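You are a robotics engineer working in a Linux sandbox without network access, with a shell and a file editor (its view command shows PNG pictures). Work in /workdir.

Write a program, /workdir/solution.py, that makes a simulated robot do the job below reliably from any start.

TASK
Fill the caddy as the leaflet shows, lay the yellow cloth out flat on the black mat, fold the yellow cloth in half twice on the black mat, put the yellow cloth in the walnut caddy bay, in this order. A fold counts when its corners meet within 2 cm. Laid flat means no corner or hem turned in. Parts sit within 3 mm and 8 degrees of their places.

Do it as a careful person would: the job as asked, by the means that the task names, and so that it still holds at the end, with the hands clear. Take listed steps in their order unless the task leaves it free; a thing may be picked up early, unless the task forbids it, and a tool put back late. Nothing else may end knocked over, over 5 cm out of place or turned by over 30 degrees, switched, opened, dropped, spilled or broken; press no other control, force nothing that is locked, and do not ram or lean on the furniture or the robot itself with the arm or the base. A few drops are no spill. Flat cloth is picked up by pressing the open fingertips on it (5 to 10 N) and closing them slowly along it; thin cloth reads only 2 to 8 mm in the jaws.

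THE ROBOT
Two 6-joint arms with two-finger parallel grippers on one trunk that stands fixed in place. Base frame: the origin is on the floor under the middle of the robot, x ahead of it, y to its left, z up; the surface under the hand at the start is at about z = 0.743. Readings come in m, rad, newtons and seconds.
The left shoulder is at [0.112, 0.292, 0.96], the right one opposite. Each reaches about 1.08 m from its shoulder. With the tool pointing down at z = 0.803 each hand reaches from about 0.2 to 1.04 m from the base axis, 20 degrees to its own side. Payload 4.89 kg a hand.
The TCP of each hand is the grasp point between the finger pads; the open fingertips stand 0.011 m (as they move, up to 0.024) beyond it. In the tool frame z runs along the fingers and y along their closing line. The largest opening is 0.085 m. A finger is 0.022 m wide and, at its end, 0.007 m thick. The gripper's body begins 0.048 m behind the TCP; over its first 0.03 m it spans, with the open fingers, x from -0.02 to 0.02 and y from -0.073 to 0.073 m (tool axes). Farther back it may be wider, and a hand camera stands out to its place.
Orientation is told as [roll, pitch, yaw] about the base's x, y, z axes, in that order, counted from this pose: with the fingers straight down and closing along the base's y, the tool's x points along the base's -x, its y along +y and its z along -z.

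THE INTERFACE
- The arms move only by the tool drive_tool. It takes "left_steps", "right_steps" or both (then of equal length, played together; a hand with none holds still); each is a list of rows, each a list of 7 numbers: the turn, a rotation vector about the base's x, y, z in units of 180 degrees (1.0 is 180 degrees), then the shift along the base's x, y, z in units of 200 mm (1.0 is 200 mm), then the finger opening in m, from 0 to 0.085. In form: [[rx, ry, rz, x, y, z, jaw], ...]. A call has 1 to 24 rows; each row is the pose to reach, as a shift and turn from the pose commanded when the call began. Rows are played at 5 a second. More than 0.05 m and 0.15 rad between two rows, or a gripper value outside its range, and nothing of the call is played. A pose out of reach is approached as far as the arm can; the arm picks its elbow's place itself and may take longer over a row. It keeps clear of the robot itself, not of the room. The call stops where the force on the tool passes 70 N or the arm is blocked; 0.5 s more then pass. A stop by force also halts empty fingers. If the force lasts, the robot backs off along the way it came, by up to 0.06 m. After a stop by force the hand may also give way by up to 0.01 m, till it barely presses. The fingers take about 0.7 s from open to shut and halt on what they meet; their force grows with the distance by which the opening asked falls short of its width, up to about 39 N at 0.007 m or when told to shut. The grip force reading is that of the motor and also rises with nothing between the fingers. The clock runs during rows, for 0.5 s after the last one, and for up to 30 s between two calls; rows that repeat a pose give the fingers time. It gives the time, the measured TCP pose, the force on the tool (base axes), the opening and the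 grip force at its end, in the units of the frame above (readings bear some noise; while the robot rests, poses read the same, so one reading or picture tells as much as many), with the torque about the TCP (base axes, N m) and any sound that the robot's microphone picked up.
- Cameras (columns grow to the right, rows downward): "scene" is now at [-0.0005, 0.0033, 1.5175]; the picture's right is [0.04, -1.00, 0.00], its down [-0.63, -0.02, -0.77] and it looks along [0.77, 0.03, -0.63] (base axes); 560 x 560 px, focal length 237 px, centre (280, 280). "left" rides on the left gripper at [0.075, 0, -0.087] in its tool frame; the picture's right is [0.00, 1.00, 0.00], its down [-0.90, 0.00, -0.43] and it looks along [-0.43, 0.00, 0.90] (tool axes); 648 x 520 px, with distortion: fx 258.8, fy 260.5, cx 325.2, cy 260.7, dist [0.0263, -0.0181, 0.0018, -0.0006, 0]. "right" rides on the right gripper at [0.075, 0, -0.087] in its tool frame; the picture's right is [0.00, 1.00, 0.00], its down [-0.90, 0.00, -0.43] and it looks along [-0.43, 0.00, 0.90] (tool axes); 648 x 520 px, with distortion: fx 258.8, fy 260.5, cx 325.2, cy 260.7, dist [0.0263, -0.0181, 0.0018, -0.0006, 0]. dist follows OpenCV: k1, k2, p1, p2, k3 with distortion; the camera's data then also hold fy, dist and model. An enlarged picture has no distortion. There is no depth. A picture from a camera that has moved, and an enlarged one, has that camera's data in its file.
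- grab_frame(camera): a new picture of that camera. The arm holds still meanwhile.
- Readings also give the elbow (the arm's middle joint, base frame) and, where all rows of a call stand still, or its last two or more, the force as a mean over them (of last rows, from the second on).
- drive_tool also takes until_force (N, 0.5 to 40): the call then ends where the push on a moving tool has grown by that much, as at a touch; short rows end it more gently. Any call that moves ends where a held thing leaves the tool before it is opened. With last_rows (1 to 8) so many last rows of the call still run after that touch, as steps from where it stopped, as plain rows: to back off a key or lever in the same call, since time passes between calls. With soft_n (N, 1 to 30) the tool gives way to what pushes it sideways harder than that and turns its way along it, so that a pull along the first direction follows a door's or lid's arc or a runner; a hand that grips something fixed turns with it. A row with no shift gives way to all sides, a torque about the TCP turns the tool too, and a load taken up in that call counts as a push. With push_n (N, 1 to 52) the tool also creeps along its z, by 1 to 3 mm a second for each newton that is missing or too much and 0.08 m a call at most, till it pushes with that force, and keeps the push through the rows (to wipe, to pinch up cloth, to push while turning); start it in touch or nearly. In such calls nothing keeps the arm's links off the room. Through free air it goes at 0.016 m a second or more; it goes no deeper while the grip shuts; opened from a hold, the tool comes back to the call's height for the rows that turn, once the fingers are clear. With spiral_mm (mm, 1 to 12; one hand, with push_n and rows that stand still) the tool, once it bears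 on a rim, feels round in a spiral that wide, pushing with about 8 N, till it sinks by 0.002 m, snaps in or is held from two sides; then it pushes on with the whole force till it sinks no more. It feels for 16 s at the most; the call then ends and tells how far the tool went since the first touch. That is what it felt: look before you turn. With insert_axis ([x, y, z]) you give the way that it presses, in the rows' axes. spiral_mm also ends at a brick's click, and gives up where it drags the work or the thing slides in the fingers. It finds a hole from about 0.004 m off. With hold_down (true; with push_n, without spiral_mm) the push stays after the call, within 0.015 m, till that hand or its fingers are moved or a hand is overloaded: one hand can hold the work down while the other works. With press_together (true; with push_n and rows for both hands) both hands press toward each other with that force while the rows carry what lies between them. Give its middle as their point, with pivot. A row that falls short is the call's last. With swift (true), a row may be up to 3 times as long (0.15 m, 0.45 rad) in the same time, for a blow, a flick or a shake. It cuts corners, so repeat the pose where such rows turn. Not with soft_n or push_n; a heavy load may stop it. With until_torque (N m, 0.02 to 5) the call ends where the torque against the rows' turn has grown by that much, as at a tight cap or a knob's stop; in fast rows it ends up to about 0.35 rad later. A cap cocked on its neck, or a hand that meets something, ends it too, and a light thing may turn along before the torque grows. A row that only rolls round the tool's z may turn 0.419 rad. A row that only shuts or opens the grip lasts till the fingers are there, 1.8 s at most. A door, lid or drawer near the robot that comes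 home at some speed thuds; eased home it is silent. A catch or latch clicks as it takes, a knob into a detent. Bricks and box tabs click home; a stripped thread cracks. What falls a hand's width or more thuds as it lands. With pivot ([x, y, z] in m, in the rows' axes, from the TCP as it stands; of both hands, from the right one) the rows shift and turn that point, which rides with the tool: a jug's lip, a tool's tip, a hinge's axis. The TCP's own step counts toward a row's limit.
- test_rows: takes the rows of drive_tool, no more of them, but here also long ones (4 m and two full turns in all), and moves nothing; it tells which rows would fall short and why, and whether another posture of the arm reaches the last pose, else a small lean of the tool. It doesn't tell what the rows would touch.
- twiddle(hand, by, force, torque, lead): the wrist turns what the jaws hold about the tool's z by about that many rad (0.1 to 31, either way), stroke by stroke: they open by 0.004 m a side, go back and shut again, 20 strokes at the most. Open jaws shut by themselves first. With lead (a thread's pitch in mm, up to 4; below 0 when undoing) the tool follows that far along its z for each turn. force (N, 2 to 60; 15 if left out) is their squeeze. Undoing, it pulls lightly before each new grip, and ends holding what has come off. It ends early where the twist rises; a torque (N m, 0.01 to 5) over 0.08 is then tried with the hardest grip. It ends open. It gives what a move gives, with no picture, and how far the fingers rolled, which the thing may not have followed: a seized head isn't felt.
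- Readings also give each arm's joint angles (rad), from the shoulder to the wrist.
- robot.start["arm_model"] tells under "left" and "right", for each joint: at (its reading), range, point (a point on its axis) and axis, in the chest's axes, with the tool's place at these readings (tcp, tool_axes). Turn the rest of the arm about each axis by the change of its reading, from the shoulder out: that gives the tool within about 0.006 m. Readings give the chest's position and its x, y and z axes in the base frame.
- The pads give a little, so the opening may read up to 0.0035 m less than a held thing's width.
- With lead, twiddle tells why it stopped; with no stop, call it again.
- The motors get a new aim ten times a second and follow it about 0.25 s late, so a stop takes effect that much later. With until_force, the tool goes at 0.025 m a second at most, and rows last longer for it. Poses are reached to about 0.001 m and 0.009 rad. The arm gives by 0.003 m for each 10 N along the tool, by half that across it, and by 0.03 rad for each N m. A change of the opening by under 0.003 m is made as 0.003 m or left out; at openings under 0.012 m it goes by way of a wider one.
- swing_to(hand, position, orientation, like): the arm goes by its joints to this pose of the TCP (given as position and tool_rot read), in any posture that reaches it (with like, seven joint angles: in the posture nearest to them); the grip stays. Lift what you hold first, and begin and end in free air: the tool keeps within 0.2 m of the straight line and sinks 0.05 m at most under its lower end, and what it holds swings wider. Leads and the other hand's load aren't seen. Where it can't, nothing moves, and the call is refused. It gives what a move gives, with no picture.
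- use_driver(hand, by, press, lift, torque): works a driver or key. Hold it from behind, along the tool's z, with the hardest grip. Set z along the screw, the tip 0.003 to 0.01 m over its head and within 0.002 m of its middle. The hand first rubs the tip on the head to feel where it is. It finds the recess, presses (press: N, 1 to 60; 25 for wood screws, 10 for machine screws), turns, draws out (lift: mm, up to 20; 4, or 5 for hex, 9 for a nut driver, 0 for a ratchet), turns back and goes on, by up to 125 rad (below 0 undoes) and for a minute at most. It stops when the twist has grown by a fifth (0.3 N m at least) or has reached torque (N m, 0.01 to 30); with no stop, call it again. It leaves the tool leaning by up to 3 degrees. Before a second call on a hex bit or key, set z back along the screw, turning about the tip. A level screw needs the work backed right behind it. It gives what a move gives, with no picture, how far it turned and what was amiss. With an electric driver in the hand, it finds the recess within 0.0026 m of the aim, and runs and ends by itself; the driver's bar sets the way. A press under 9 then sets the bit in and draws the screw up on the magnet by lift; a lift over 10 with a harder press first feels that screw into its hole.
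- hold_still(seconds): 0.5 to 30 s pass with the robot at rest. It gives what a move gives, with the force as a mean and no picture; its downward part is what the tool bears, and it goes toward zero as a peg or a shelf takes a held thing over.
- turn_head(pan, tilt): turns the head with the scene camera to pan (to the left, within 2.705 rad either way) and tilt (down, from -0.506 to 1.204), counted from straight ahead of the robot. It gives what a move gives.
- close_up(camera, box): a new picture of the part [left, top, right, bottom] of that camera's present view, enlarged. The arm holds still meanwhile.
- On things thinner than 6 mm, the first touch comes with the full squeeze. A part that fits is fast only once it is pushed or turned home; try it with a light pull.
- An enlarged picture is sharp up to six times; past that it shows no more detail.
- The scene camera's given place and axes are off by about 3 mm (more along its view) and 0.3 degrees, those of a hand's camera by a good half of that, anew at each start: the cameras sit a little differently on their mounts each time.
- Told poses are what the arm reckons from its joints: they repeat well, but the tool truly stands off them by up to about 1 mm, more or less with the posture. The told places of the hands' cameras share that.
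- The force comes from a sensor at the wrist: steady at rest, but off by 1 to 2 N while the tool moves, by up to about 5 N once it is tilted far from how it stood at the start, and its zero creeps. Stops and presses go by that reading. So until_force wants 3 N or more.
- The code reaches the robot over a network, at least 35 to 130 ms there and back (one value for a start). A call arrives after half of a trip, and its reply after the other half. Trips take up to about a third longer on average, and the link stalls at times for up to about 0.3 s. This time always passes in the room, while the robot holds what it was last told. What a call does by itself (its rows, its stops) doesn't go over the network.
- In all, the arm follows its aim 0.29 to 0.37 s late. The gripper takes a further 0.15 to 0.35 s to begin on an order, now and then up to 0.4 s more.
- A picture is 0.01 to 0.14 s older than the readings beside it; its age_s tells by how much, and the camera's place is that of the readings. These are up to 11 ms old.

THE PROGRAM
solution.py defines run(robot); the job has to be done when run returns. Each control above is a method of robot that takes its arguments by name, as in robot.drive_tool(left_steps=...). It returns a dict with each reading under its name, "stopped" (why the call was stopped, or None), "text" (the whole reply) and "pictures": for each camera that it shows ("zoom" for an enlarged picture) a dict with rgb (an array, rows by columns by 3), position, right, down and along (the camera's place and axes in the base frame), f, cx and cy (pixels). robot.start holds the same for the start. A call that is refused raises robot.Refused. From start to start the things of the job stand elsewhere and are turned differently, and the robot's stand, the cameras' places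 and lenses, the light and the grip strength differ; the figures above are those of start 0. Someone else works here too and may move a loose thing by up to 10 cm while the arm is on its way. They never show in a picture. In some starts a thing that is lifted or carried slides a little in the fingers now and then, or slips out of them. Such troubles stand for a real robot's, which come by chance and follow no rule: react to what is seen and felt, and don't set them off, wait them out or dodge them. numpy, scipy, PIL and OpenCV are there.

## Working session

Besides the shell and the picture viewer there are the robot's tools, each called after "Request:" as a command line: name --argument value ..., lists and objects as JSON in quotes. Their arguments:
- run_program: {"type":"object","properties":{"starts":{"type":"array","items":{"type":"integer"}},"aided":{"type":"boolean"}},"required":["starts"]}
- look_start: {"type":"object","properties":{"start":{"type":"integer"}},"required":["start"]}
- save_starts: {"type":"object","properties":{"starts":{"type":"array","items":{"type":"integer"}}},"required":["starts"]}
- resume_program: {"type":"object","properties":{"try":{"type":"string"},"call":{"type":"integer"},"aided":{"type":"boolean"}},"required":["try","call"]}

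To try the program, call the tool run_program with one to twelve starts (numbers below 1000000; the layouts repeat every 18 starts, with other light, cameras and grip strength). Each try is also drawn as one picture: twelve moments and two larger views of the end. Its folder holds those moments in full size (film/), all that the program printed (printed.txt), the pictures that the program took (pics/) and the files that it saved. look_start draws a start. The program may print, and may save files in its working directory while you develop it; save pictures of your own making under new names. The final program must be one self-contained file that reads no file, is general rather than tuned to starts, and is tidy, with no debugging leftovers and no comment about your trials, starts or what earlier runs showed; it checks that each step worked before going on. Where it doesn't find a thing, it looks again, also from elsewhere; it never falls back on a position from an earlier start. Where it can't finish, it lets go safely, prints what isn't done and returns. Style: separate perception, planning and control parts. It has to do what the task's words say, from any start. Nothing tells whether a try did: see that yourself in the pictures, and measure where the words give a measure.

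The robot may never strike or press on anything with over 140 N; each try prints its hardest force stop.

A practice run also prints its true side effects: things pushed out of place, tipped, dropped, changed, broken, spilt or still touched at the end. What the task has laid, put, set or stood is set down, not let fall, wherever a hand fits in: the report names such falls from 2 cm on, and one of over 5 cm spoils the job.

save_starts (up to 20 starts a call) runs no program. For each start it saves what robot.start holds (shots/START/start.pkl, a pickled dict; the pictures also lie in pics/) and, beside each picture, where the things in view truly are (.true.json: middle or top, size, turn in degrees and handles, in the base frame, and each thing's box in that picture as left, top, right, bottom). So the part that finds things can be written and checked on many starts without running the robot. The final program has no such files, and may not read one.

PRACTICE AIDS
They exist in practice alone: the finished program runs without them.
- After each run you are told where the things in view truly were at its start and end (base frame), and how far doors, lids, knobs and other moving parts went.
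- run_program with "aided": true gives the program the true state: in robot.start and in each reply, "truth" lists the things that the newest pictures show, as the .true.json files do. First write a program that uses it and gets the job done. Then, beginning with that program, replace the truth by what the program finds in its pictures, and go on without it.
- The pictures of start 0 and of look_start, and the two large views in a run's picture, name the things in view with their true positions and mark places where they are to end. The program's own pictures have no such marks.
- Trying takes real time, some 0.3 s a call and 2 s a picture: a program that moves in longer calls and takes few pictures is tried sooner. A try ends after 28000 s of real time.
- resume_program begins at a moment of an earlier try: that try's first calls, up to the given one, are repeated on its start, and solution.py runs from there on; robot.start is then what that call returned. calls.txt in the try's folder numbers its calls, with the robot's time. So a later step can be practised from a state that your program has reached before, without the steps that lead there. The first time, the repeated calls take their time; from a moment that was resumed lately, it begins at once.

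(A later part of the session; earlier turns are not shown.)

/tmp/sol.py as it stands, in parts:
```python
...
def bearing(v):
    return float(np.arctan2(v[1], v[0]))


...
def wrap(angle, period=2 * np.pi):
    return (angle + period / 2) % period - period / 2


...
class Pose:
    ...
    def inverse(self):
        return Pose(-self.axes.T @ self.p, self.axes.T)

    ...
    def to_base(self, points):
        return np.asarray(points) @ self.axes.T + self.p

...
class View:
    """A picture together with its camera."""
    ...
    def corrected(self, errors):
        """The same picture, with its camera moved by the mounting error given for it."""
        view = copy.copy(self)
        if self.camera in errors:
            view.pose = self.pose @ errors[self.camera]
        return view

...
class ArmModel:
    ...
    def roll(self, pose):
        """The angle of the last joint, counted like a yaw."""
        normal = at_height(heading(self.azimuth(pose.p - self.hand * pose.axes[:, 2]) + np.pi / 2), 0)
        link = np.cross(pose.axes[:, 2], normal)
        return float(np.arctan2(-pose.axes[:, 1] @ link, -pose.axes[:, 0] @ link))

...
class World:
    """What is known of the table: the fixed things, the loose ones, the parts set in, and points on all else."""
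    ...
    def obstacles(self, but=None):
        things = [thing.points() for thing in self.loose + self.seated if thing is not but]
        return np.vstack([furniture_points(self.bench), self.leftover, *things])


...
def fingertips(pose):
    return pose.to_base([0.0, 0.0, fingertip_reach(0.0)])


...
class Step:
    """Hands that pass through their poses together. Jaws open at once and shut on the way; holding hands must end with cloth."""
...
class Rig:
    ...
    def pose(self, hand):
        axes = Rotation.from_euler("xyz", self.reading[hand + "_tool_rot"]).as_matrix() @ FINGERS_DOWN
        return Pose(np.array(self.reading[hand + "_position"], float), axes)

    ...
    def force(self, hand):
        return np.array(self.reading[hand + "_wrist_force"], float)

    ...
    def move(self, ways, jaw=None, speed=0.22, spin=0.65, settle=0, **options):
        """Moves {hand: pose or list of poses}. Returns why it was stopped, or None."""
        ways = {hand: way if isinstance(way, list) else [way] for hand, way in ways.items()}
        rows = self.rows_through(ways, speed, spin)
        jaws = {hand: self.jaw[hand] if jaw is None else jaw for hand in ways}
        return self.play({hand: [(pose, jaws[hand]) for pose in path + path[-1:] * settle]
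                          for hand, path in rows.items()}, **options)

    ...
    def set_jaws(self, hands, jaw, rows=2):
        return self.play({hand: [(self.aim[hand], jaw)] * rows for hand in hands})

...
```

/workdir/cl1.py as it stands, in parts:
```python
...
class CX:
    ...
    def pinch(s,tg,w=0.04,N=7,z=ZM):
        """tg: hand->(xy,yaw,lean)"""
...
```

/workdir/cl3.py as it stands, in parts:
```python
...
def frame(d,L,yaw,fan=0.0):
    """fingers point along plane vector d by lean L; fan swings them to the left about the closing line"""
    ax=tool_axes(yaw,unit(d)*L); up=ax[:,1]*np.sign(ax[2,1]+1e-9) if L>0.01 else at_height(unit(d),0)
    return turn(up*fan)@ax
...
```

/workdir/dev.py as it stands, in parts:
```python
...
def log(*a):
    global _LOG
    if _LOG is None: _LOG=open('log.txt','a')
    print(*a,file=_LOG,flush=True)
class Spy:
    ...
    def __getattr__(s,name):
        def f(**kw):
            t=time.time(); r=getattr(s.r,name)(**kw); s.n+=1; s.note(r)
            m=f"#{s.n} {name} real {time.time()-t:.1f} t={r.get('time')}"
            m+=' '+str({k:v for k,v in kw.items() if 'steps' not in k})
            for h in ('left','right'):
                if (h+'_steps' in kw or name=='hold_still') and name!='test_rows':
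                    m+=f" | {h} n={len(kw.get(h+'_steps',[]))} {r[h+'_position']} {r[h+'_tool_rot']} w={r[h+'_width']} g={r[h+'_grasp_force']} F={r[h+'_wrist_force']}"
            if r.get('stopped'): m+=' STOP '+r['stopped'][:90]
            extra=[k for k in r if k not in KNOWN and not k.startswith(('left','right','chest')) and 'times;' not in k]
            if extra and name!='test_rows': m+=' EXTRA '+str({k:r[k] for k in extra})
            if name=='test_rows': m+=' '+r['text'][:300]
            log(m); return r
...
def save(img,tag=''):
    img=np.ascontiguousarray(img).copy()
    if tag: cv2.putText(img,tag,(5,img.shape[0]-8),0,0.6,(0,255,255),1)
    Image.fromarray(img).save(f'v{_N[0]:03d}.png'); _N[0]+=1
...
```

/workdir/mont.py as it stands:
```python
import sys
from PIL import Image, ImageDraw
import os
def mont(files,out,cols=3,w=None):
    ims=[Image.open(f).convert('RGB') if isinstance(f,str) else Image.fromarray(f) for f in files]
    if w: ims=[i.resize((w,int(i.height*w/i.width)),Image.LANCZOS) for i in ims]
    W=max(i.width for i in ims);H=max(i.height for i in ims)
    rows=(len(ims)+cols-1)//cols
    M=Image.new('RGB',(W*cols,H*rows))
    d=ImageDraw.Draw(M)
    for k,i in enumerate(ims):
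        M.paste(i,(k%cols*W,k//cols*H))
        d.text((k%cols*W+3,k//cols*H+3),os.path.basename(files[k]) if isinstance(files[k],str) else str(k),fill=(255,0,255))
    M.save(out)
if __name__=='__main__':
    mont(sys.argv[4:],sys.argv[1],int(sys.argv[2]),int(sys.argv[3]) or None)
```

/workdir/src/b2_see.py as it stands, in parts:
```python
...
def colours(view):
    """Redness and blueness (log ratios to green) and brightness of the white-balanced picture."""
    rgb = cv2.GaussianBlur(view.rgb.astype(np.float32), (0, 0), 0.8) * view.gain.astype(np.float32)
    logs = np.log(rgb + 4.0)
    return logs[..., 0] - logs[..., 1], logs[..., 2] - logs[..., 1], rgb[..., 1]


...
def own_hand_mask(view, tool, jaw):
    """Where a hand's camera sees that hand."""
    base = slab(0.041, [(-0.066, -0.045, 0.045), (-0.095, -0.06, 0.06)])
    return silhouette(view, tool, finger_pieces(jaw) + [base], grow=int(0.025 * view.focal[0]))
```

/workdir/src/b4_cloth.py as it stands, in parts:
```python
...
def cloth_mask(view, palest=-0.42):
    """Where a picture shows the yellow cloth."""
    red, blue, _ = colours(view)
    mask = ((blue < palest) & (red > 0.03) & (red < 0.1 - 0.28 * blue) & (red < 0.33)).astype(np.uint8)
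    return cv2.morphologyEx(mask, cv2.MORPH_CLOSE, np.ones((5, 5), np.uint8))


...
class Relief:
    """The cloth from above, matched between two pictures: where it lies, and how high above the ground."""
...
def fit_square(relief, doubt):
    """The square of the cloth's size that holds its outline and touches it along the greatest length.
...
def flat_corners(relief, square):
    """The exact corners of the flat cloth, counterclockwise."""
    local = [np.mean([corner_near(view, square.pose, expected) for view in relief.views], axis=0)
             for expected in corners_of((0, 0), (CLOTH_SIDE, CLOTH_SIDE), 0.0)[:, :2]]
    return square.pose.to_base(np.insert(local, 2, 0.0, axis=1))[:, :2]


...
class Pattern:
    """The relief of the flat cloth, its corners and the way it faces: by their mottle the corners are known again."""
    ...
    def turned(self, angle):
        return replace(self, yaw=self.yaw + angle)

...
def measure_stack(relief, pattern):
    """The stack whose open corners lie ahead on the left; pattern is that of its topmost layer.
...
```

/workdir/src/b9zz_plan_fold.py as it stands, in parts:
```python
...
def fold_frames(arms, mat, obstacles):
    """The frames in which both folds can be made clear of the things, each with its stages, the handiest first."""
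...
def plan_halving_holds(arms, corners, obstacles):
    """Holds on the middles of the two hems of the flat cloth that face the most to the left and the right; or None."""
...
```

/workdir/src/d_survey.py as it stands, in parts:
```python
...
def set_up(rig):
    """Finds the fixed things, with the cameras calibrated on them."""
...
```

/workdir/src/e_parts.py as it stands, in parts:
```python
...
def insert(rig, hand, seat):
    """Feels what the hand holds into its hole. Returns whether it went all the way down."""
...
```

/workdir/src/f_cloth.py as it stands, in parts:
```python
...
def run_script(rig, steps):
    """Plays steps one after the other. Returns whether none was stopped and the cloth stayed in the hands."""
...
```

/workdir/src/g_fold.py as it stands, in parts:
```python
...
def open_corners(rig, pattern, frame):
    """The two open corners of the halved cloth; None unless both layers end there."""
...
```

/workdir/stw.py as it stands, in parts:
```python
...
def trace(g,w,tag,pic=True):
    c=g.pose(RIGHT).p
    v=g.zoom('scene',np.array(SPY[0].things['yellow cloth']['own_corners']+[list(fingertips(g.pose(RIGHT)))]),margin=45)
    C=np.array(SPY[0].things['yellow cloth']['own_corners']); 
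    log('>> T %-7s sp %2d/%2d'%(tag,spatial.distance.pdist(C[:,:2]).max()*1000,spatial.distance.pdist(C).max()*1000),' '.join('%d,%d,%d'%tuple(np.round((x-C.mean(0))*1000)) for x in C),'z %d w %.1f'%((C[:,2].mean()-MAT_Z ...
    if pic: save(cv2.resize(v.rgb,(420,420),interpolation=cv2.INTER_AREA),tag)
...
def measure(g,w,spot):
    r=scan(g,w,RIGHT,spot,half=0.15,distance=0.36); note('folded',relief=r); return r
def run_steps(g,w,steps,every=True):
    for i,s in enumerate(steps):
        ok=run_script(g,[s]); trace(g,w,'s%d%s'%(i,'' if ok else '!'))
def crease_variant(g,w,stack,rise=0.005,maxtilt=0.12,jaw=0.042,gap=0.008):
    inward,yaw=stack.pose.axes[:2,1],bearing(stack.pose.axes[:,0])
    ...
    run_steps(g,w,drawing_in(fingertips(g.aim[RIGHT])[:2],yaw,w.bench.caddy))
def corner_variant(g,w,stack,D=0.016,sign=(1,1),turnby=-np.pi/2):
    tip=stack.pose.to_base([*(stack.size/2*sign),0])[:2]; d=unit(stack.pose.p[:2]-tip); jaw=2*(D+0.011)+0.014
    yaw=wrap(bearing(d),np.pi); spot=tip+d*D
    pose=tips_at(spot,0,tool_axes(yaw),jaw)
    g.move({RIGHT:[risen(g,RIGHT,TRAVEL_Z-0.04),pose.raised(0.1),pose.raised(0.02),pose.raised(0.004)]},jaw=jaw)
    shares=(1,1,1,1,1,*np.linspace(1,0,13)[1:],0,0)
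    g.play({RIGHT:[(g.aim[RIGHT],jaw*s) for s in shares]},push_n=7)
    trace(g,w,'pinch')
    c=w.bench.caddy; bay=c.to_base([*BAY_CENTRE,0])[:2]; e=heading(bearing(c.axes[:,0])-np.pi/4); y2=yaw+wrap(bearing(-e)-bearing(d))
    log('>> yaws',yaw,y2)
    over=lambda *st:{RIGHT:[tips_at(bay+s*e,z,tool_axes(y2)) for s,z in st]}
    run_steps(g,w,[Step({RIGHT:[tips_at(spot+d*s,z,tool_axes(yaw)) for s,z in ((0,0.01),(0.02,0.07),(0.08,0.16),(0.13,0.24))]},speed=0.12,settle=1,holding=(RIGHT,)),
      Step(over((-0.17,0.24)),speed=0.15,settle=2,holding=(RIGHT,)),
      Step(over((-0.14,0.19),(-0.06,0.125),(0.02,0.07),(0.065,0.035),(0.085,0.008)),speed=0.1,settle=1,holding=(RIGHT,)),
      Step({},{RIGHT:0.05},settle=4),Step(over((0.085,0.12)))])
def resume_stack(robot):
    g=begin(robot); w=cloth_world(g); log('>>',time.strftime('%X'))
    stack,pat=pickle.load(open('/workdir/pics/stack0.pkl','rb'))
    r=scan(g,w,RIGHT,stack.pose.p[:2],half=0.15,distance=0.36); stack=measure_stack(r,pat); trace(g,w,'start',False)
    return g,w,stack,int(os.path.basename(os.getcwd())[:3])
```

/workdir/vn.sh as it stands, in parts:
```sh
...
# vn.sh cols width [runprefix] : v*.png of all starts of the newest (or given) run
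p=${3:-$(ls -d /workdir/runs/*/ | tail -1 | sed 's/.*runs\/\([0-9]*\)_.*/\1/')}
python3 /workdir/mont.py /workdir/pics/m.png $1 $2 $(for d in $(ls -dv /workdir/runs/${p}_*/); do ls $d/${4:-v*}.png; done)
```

```bash
cd /workdir; for r in runs/07[5-7]*; do echo $r; grep ">>" $r/log.txt | grep -v "match\|stack" | cut -c1-120; done; python3 mont.py /tmp/m.png 7 220 runs/075*/v*.png runs/076*/v*.png runs/077*/v*.png
```

```text
runs/075_start0
>> 22:49:15
>> T start   sp  7/ 9 3,-4,2 -1,2,3 -3,0,1 1,2,-5 z 6 w 85.1
>> T plough  sp 13/13 3,-9,1 -1,5,4 -3,3,1 1,2,-4 z 5 w 1.9
>> T s0      sp 28/28 5,-20,-1 -4,7,3 -3,7,2 2,7,-5 z 5 w 1.9
>> T s1      sp 34/34 8,-23,-1 -6,8,3 -4,7,3 1,8,-4 z 8 w 1.9
>> T s2      sp 32/32 8,-22,-1 -6,7,3 -4,6,3 1,8,-4 z 8 w 31.9
>> T s3      sp 32/32 8,-22,-1 -6,7,3 -4,6,3 1,8,-4 z 8 w 31.9
>> 0 folded 0.27 [] {} spread 32: 8,-250,7 -6,-221,11 -4,-222,11 1,-220,4 @ 20
>> 22:51:21
runs/076_start0
>> 22:52:13
>> T start   sp  7/ 9 3,-4,2 -1,2,3 -3,0,1 1,2,-5 z 6 w 85.1
>> T plough  sp 11/11 5,-6,2 0,3,2 -4,1,0 -1,1,-5 z 5 w 6.8
>> T s0      sp 13/14 5,-7,2 1,2,3 -3,2,0 -2,4,-4 z 5 w 6.5
>> T s1      sp 14/15 5,-7,2 2,1,2 -3,2,0 -3,5,-4 z 8 w 6.5
>> T s2      sp 14/15 5,-7,2 2,1,2 -3,2,0 -3,5,-4 z 8 w 32.3
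>> T s3      sp 14/15 5,-7,2 2,1,2 -3,2,0 -3,5,-4 z 8 w 32.3
>> 0 folded 0.26 [] {} spread 14: 35,-280,10 32,-272,10 27,-271,8 27,-268,4 @ 20
>> 22:54:28
runs/077_start0
>> 22:55:28
>> T start   sp  7/ 9 3,-4,2 -1,2,3 -3,0,1 1,2,-5 z 6 w 85.1
>> T pinch   sp 10/19 -1,-1,7 0,0,3 -4,-3,0 4,4,-11 z 15 w 2.3
>> yaws 0.7727949978488788 -0.7882370311555404
>> T s0      sp 10/18 0,0,7 1,0,3 -4,-3,0 4,4,-11 z 251 w 2.3
>> T s1      sp  9/19 -1,1,7 -1,0,4 -3,3,0 4,-4,-11 z 253 w 1.9
>> T s2      sp  8/19 -1,1,7 0,1,4 -2,3,0 4,-4,-11 z 22 w 2.3
>> T s3      sp 12/21 -2,-3,6 -2,0,6 -1,7,2 7,-2,-13 z 18 w 50.5
>> T s4      sp 12/21 -2,-3,6 -2,0,6 -1,7,2 7,-2,-13 z 18 w 50.5
>> 0 folded 0.24 [] {} spread 12: 6,-385,24 6,-382,24 7,-375,20 15,-384,5 @ 22
>> 22:57:43
```

View /tmp/m.png

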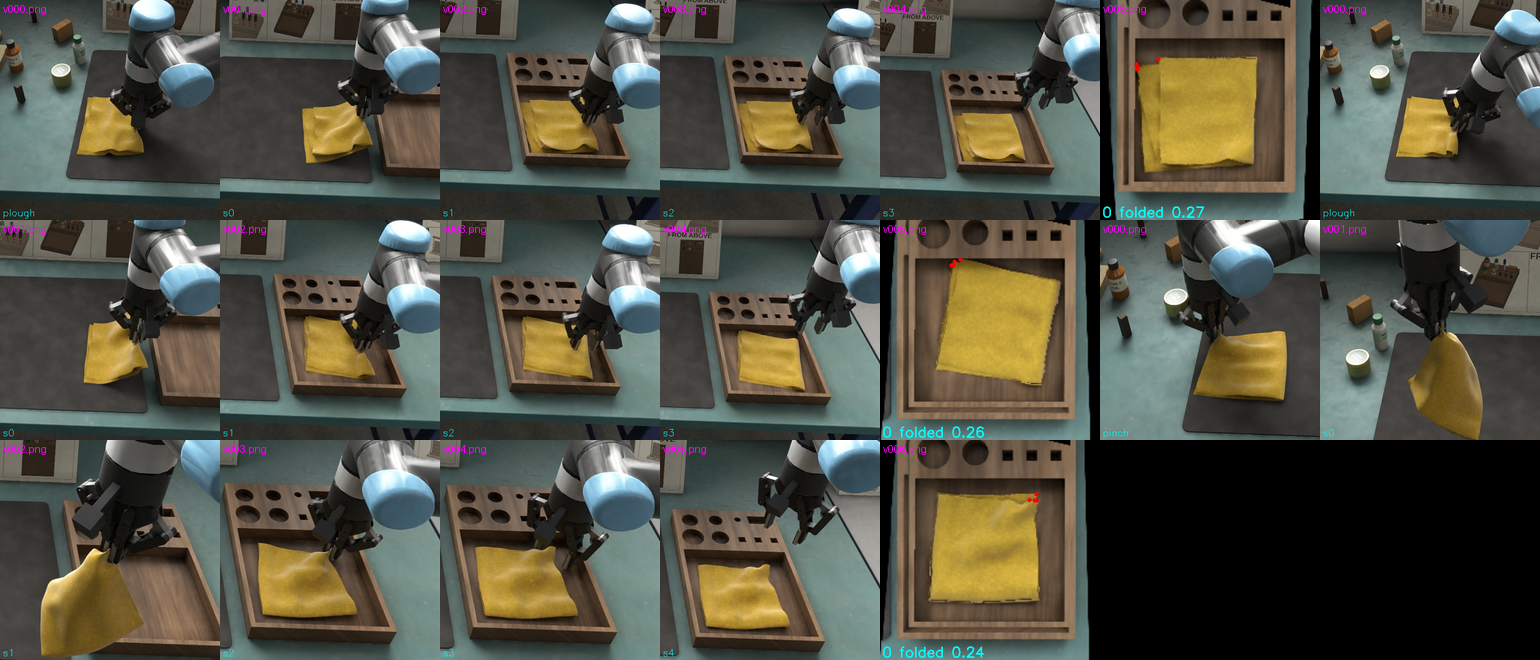

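```bash
cd /workdir; python3 - <<'EOF'
s=open('stw.py').read()
s=s.replace("def corner_variant(g,w,stack,D=0.016,sign=(1,1),turnby=-np.pi/2):","def corner_variant(g,w,stack,D=0.016,sign=(1,1),pats=()):")
s=s.replace("yaw=wrap(bearing(d),np.pi); spot=tip+d*D","yaw=wrap(bearing(d)+np.pi); spot=tip+d*D")
s=s.replace("Step({},{RIGHT:0.05},settle=4),Step(over((0.085,0.12)))])","""Step({},{RIGHT:0.05},settle=4)],every=False)
    g.move(over((0.085,0.05))); g.set_jaws([RIGHT],0.0,3)
    for s in pats:
        g.move(over((s,0.04),(s,0.025))); g.move(over((s,0.003)),until_force=4,speed=0.025); log('>> pat',g.force(RIGHT),fingertips(g.pose(RIGHT))[2]-BAY_Z); g.move(over((s,0.04))); trace(g,w,'pat')
    g.move(over((0.085,0.12)))""")
s=s.replace("ok=run_script(g,[s]); trace(g,w,'s%d%s'%(i,'' if ok else '!'))","ok=run_script(g,[s])\n        if every or i>=2: trace(g,w,'s%d%s'%(i,'' if ok else '!'))")
open('stw.py','w').write(s)
EOF
cat > solution.py <<'EOF'
import sys; sys.path.insert(0,'/workdir')
from stw import *
def run(robot):
    g,w,stack,n=resume_stack(robot)
    if n%2==0: corner_variant(g,w,stack,pats=(0.07,0.09))
    if n%2==1: corner_variant(g,w,stack,sign=(-1,-1))
    measure(g,w,w.bench.caddy.to_base([*BAY_CENTRE,0])[:2]); log('>>',time.strftime('%X'))
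EOF
```

```text
(no output)
```

Request:
resume_program --try "074_start0" --call 195 --aided true

```text
start 0: the program ran to its end; ended at 493 s after 33 calls; force stops 0; side effects: none; picture: runs/078_start0/film.png
truly, at the start (base frame, m): table oil bottle middle [0.774, 0.377, 0.784], turned -178.0 degrees; wood soap bottle middle [0.806, 0.225, 0.78], turned -103.0 degrees; touch up pen middle [0.813, 0.435, 0.792], turned -90.0 degrees; cork block middle [0.894, 0.285, 0.763], turned 140.0 degrees; wax tin middle [0.736, 0.256, 0.758], turned 47.0 degrees; wax applicator middle [0.879, 0.463, 0.765], turned 92.0 degrees; filler stick middle [0.839, 0.501, 0.766], turned -176.0 degrees; filler stick middle [0.669, 0.337, 0.766], turned -126.0 degrees; filler stick middle [0.958, 0.379, 0.766], turned -73.0 degrees; yellow cloth middle [0.576, 0.372, 0.762], its own corners [[0.529, 0.411, 0.741], [0.563, 0.317, 0.741], [0.535, 0.358, 0.789], [0.609, 0.491, 0.741]], 20% lying open; black mat top [0.662, 0.015, 0.743], turned -90.0 degrees; walnut caddy bay top [0.601, -0.305, 0.746], turned -90.0 degrees; pen holder middle [0.747, 0.435, 0.752], turned -90.0 degrees; walnut caddy middle [0.657, -0.305, 0.757], turned -90.0 degrees
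truly, at the end (base frame, m): table oil bottle middle [0.774, 0.377, 0.784], turned -178.0 degrees; wood soap bottle middle [0.806, 0.225, 0.78], turned -103.0 degrees; touch up pen middle [0.813, 0.435, 0.792], turned -90.0 degrees; cork block middle [0.894, 0.285, 0.763], turned 140.0 degrees; wax tin middle [0.736, 0.256, 0.758], turned 47.0 degrees; wax applicator middle [0.879, 0.463, 0.765], turned 92.0 degrees; filler stick middle [0.839, 0.501, 0.766], turned -176.0 degrees; filler stick middle [0.669, 0.337, 0.766], turned -126.0 degrees; yellow cloth middle [0.601, -0.313, 0.751], its own corners [[0.67, -0.368, 0.754], [0.667, -0.371, 0.749], [0.656, -0.384, 0.755], [0.68, -0.374, 0.755]], 26% lying open; black mat top [0.662, 0.015, 0.743], turned -90.0 degrees; walnut caddy bay top [0.601, -0.305, 0.746], turned -90.0 degrees; walnut caddy middle [0.657, -0.305, 0.757], turned -90.0 degrees; pen holder middle [0.747, 0.435, 0.752], turned -90.0 degrees
```

Request:
resume_program --try "074_start0" --call 195 --aided true

```text
start 0: the program ran to its end; ended at 496 s after 26 calls; force stops 0; side effects: none; picture: runs/079_start0/film.png
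truly, at the start (base frame, m): table oil bottle middle [0.774, 0.377, 0.784], turned -178.0 degrees; wood soap bottle middle [0.806, 0.225, 0.78], turned -103.0 degrees; touch up pen middle [0.813, 0.435, 0.792], turned -90.0 degrees; cork block middle [0.894, 0.285, 0.763], turned 140.0 degrees; wax tin middle [0.736, 0.256, 0.758], turned 47.0 degrees; wax applicator middle [0.879, 0.463, 0.765], turned 92.0 degrees; filler stick middle [0.839, 0.501, 0.766], turned -176.0 degrees; filler stick middle [0.669, 0.337, 0.766], turned -126.0 degrees; filler stick middle [0.958, 0.379, 0.766], turned -73.0 degrees; yellow cloth middle [0.576, 0.372, 0.762], its own corners [[0.529, 0.411, 0.741], [0.563, 0.317, 0.741], [0.535, 0.358, 0.789], [0.609, 0.491, 0.741]], 20% lying open; black mat top [0.662, 0.015, 0.743], turned -90.0 degrees; walnut caddy bay top [0.601, -0.305, 0.746], turned -90.0 degrees; pen holder middle [0.747, 0.435, 0.752], turned -90.0 degrees; walnut caddy middle [0.657, -0.305, 0.757], turned -90.0 degrees
truly, at the end (base frame, m): table oil bottle middle [0.774, 0.377, 0.784], turned -178.0 degrees; wood soap bottle middle [0.806, 0.225, 0.78], turned -103.0 degrees; touch up pen middle [0.813, 0.435, 0.792], turned -90.0 degrees; cork block middle [0.894, 0.285, 0.763], turned 140.0 degrees; wax tin middle [0.736, 0.256, 0.758], turned 47.0 degrees; wax applicator middle [0.879, 0.463, 0.765], turned 92.0 degrees; filler stick middle [0.839, 0.501, 0.766], turned -176.0 degrees; filler stick middle [0.669, 0.337, 0.766], turned -126.0 degrees; yellow cloth middle [0.593, -0.303, 0.75], its own corners [[0.518, -0.24, 0.752], [0.516, -0.24, 0.751], [0.52, -0.233, 0.751], [0.522, -0.23, 0.749]], 25% lying open; black mat top [0.662, 0.015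, 0.743], turned -90.0 degrees; walnut caddy bay top [0.601, -0.305, 0.746], turned -90.0 degrees; walnut caddy middle [0.657, -0.305, 0.757], turned -90.0 degrees; pen holder middle [0.747, 0.435, 0.752], turned -90.0 degrees
```

```bash
cd /workdir; for r in runs/07[89]*; do echo $r; grep ">>" $r/log.txt | grep -v "match\|stack" | cut -c1-120; done; python3 mont.py /tmp/m.png 5 300 runs/078*/v*.png runs/079*/v*.png
```

```text
runs/078_start0
>> 23:00:10
>> T start   sp  7/ 9 3,-4,2 -1,2,3 -3,0,1 1,2,-5 z 6 w 85.1
>> T pinch   sp 19/36 -5,-5,17 -2,-2,-2 -2,-2,-3 9,9,-14 z 16 w 1.5
>> yaws 0.7658850658266916 -0.78823703115554
>> T s2      sp 19/36 -5,5,17 0,1,-1 -3,3,-2 9,-9,-14 z 23 w 1.5
>> T s3      sp 20/21 3,4,3 -1,2,-7 -10,-4,5 10,0,0 z 19 w 49.8
>> pat [0.9 0.  1.3] 0.004216823058268315
>> T pat     sp 25/25 1,6,1 -1,4,-5 -12,-9,1 11,1,3 z 11 w 0.0
>> pat [0.2 0.1 1.8] 0.0038169059495879454
>> T pat     sp 26/26 2,6,1 -1,3,-4 -12,-10,2 12,0,2 z 10 w 0.0
>> 0 folded 0.25 [] {} spread 26: 7,-382,11 4,-385,6 -7,-398,12 17,-388,12 @ 29
>> 23:03:22
runs/079_start0
>> 23:04:19
>> T start   sp  7/ 9 3,-4,2 -1,2,3 -3,0,1 1,2,-5 z 6 w 85.1
>> T pinch   sp  9/ 9 3,-6,1 -1,2,2 -3,1,-1 0,2,-4 z 4 w 1.9
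>> yaws -2.370895647634703 -0.78823703115554
>> T s2      sp 10/10 -1,-4,1 -3,-4,0 1,3,1 3,5,-1 z 7 w 1.9
>> T s3      sp 11/11 -1,-4,1 -3,-4,0 1,3,0 3,6,-2 z 7 w 50.2
>> 0 folded 0.25 [] {} spread 12: -145,-254,9 -147,-254,8 -143,-247,8 -141,-244,6 @ 22
>> 23:07:47
```

View /tmp/m.png

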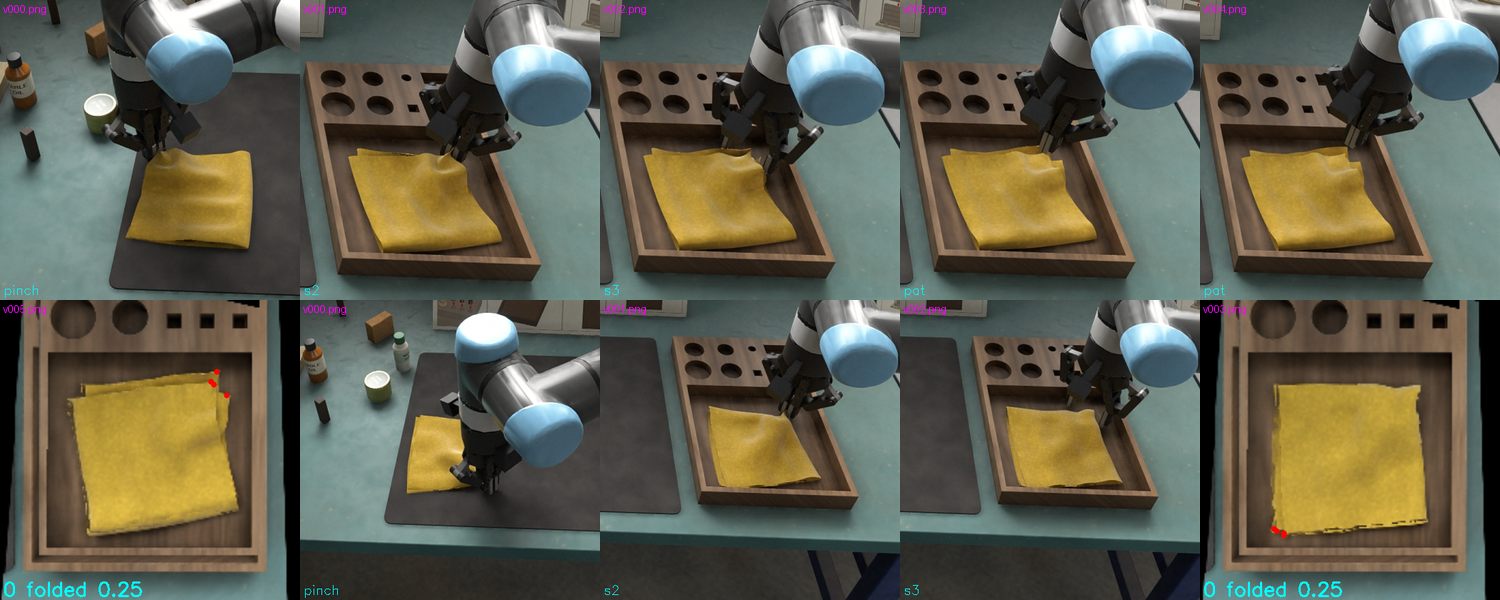

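```bash
cd /workdir; cat > rp.py <<'EOF'
"""offline replay of a self-contained run's pictures"""
import sys; sys.path.insert(0,'/workdir')
import dev
from dev import *
class Replay:
    def __init__(s,run):
        s.r=glob.glob('/workdir/runs/'+run)[0]; n=int(s.r.split('start')[1])
        s.pics=sorted(glob.glob(s.r+'/pics/*_zoom.png'),key=lambda f:int(os.path.basename(f).split('_')[0]))
        st=dict(pickle.load(open(f'/workdir/shots/{n%18}/start.pkl','rb')))
        st['pictures']={c:s.load(s.r+f'/pics/000_{c}.png') for c in ('scene','left','right')}
        s.start=st; g=s.g=Rig(s); it=iter(s.pics)
        g.move=lambda *a,**k:None; g.zoom=lambda cam,*a,**k:s.view(next(it),cam)
        s.bench=set_up(g)
    def load(s,f):
        d=json.load(open(f[:-4]+'.json')); d['rgb']=np.array(Image.open(f).convert('RGB')); return d
    def view(s,f,cam=None,jaw=0.085):
        if isinstance(f,int): f=s.r+'/pics/%03d_zoom.png'%f
        d=s.load(f); g=s.g
        if cam is None: cam='scene' if d['position'][2]>1.45 else LEFT if d['right'][0]>0 else RIGHT
        raw=View(d,cam); v=raw.corrected(g.errors); v.gain=g.gains[cam]
        if cam in HANDS: v.hidden=own_hand_mask(v,raw.pose@g.mount[cam].inverse(),jaw)
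        return v
    def before(s,n,k=2):
        ids=[int(os.path.basename(f).split('_')[0]) for f in s.pics]; i=ids.index(n); return ids[i-k:i]
    def pattern(s,tracked):
        r=Relief([s.view(i) for i in s.before(tracked)],s.bench,s.bench.mat.p[:2],0.24); sq=fit_square(r,np.zeros(2)); flat=Pattern(r,flat_corners(r,sq))
        holds=plan_halving_holds(s.g.arm,flat.corners,World(s.bench).obstacles())
        return flat.turned(bearing(holds[0].pinch.spot-holds[1].pinch.spot)-np.pi/2),holds
class T: things={}
dev.SPY[0]=T; T.truth=None
def note(tag,**k):
    if tag in('match','halved','stack'): print('  ',tag,{a:b for a,b in k.items() if a not in('picture','true')})
dev.note=note
EOF
cat > t_r1.py <<'EOF'
from rp import *
R=Replay('073_start130'); mat=R.bench.mat
w=World(R.bench); frame=fold_frames(R.g.arm,mat,w.obstacles())[0][0]; print(frame.p-mat.p)
out={}
for tr,hs,st in ((725,[734],[(758,760),(768,770)]),(1123,[1132,1137,1141],[]),(1252,[1261,1265,1269],[]),(1359,[1368],[(1392,1394),(1402,1404)]),(1762,[1771,1775,1779],[]),(1845,[1854,1858,1862],[])):
    p,holds=R.pattern(tr); print(tr,'side',np.linalg.norm(p.corners-np.roll(p.corners,1,0),axis=1).round(3),'yaw %.2f'%p.yaw)
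    for h in hs[:2]:
        R.g.zoom=lambda *a,**k:R.view(h); print(' ',h,open_corners(R.g,p,frame) is not None)
    for k,(a,b) in enumerate(st):
        spot=frame.to_base([0.06,CLOTH_SIDE/4,0])[:2] if k==0 else R.bench.caddy.to_base([*BAY_CENTRE,0])[:2]
        s=measure_stack(Relief([R.view(a),R.view(b)],R.bench,spot,0.15),p.turned(np.pi)); print(' ',a,s.size,round(s.fill,2),round(s.spread,4))
R=Replay('073_start126'); mat=R.bench.mat; frame=fold_frames(R.g.arm,mat,World(R.bench).obstacles())[0][0]
for tr,st in ((667,[(700,702)]),(892,[(925,927),(935,937)])):
    p,_=R.pattern(tr)
    for k,(a,b) in enumerate(st):
        spot=frame.to_base([0.06,CLOTH_SIDE/4,0])[:2] if k==0 else R.bench.caddy.to_base([*BAY_CENTRE,0])[:2]
        s=measure_stack(Relief([R.view(a),R.view(b)],R.bench,spot,0.15),p.turned(np.pi)); print(' ',a,s.size,round(s.fill,2),round(s.spread,4))
EOF
time timeout 200 python3 -u t_r1.py 2>&1 | grep -v "^$" | sed "s/   match {'score'/m/; s/\.0\b//g" | tr '\n' ' ' | sed 's/\(True\|False\) \+\([0-9m]\)/\1\n\2/g' | cut -c1-330
```

```text
[-0.158   0.0155  0.    ] 725 side [0.302 0.298 0.301 0.299] yaw -0.03 m: 0.43} m: 0.52}    halved {'outer': [[131, 151], [135, -148]], 'tops': [[142, 150], [137, -152]]}   734 True
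m: 0.6}    stack {'top': [70, 63], 'tips': [[77, 67], [76, 68]]}   758 [0.1584 0.1486] 0.96 0.0113 m: 0.69}    stack {'top': [73, 52], 'tips': [[72, 56], [65, 63]]}   768 [0.1473 0.1297] 0.55 0.0136 1123 side [0.301 0.299 0.298 0.303] yaw -0.04 m: 0.33} m: 0.39}    halved {'outer': [[123, 137], [136, -142]], 'tops': [False, [140
m: 0.37} m: 0.42}    halved {'outer': [[122, 136], [136, -142]], 'tops': [[140, 150], [140, -148]]}   1137 False
1252 side [0.301 0.299 0.302 0.302] yaw -0.02 m: 0.48} m: 0.53}    halved {'outer': [[139, 154], [137, -149]], 'tops': [[146, 154], [138, -150]]}   1261 False
m: 0.37} m: 0.54}    halved {'outer': [[122, 138], [137, -149]], 'tops': [[140, 154], [137, -150]]}   1265 False
1359 side [0.301 0.301 0.292 0.293] yaw -0.01 m: 0.64} m: 0.48}    halved {'outer': [[129, 151], [136, -150]], 'tops': [[131, 154], [136, -148]]}   1368 True
m: 0.61}    stack {'top': [73, 73], 'tips': [[73, 67], [69, 72]]}   1392 [0.1474 0.1531] 0.98 0.0067 m: 0.56}    stack {'top': [82, 45], 'tips': [[72, 53], [55, 80]]}   1402 [0.1533 0.1601] 0.95 0.0433 1762 side [0.296 0.298 0.3   0.298] yaw -0.01 m: 0.52} m: 0.48}    halved {'outer': [[126, 149], [137, -150]], 'tops': [[139, 15
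m: 0.53} m: 0.49}    halved {'outer': [[125, 148], [137, -149]], 'tops': [[140, 150], [139, -152]]}   1775 False
1845 side [0.3   0.302 0.3   0.3  ] yaw -0.02 m: 0.45} m: 0.42}    halved {'outer': [[128, 151], [140, -146]], 'tops': [[137, 154], [140, -148]]}   1854 False
m: 0.42} m: 0.36}    halved {'outer': [[128, 152], [140, -145]], 'tops': [[137, 154], [140, -148]]}   1858 False
m: 0.42}    stack {'top': [77, 65], 'tips': [[75, 65], [61, 78]]}   700 [0.1491 0.1527] 0.98 0.0202 m: 0.29}    stack {'top': False, 'tips': [[69, 62], [60, 69]]}   925 [0.1485 0.1455] 0.99 inf m: 0.49}    stack {'top': [65, 58], 'tips': [[80, 67], [79, 68]]}   935 [0.1607 0.1523] 0.92 0.0209 
real	0m41.924s
user	0m44.669s
sys	0m1.152s
```

```bash
cd /workdir; cat > t_r2.py <<'EOF'
from rp import *
R=Replay('073_start130'); print(R.g.gains)
tiles=[]
for i in (1132,768,1775,1121):
    try: v=R.view(i)
    except FileNotFoundError: v=R.view(R.before(1123)[1])
    red,blue,g=colours(v); y=(blue<-0.3)&(v.rgb[...,0]>200)
    print(i,'clipR %.2f clipG %.2f'%((v.rgb[...,0][y]>250).mean(),(v.rgb[...,1][y]>250).mean()),'red',np.percentile(red[y],(1,10,50,90)).round(2),'blue',np.percentile(blue[y],(10,50,90,99)).round(2), 'R where red<.03',np.percentile(v.rgb[...,0][y&(red<0.03)],(1,10,50)) if (y&(red<0.03)).any() else '')
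    o=v.rgb.copy(); o[cloth_mask(v)==0]//=3; tiles.append(cv2.resize(o,(380,380)))
Image.fromarray(np.hstack(tiles)).save('/tmp/m.png')
EOF
timeout 100 python3 t_r2.py; grep -n "def shades" -A8 src/a_geometry.py
```

```text
{'scene': array([0.9396, 1.    , 1.0494]), 'left': array([0.9349, 1.    , 1.0214]), 'right': array([0.9111, 1.    , 1.043 ])}
1132 clipR 0.86 clipG 0.01 red [-0.04  0.01  0.08  0.15] blue [-0.88 -0.71 -0.55 -0.41] R where red<.03 [250. 253. 255.]
768 clipR 0.91 clipG 0.07 red [-0.09 -0.07  0.02  0.14] blue [-0.95 -0.87 -0.72 -0.41] R where red<.03 [252. 253. 255.]
1775 clipR 0.86 clipG 0.01 red [-0.04  0.    0.08  0.16] blue [-0.9  -0.74 -0.53 -0.41] R where red<.03 [250. 253. 255.]
1121 clipR 0.00 clipG 0.00 red [0.07 0.09 0.12 0.14] blue [-0.92 -0.85 -0.78 -0.67] R where red<.03 [203.48 209.4  222.  ]
169:    def shades(self):
170-        return np.log(self.rgb.astype(np.float32) + 25)
171-
172-    def shows(self, pixels, margin=0):
173-        """Which pixels lie inside the picture and are not hidden."""
174-        inside = np.all((pixels >= margin) & (pixels <= self.size - 1 - margin), -1)
175-        return inside if self.hidden is None else inside & (sample(self.hidden, pixels) == 0)
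176-
177-
```

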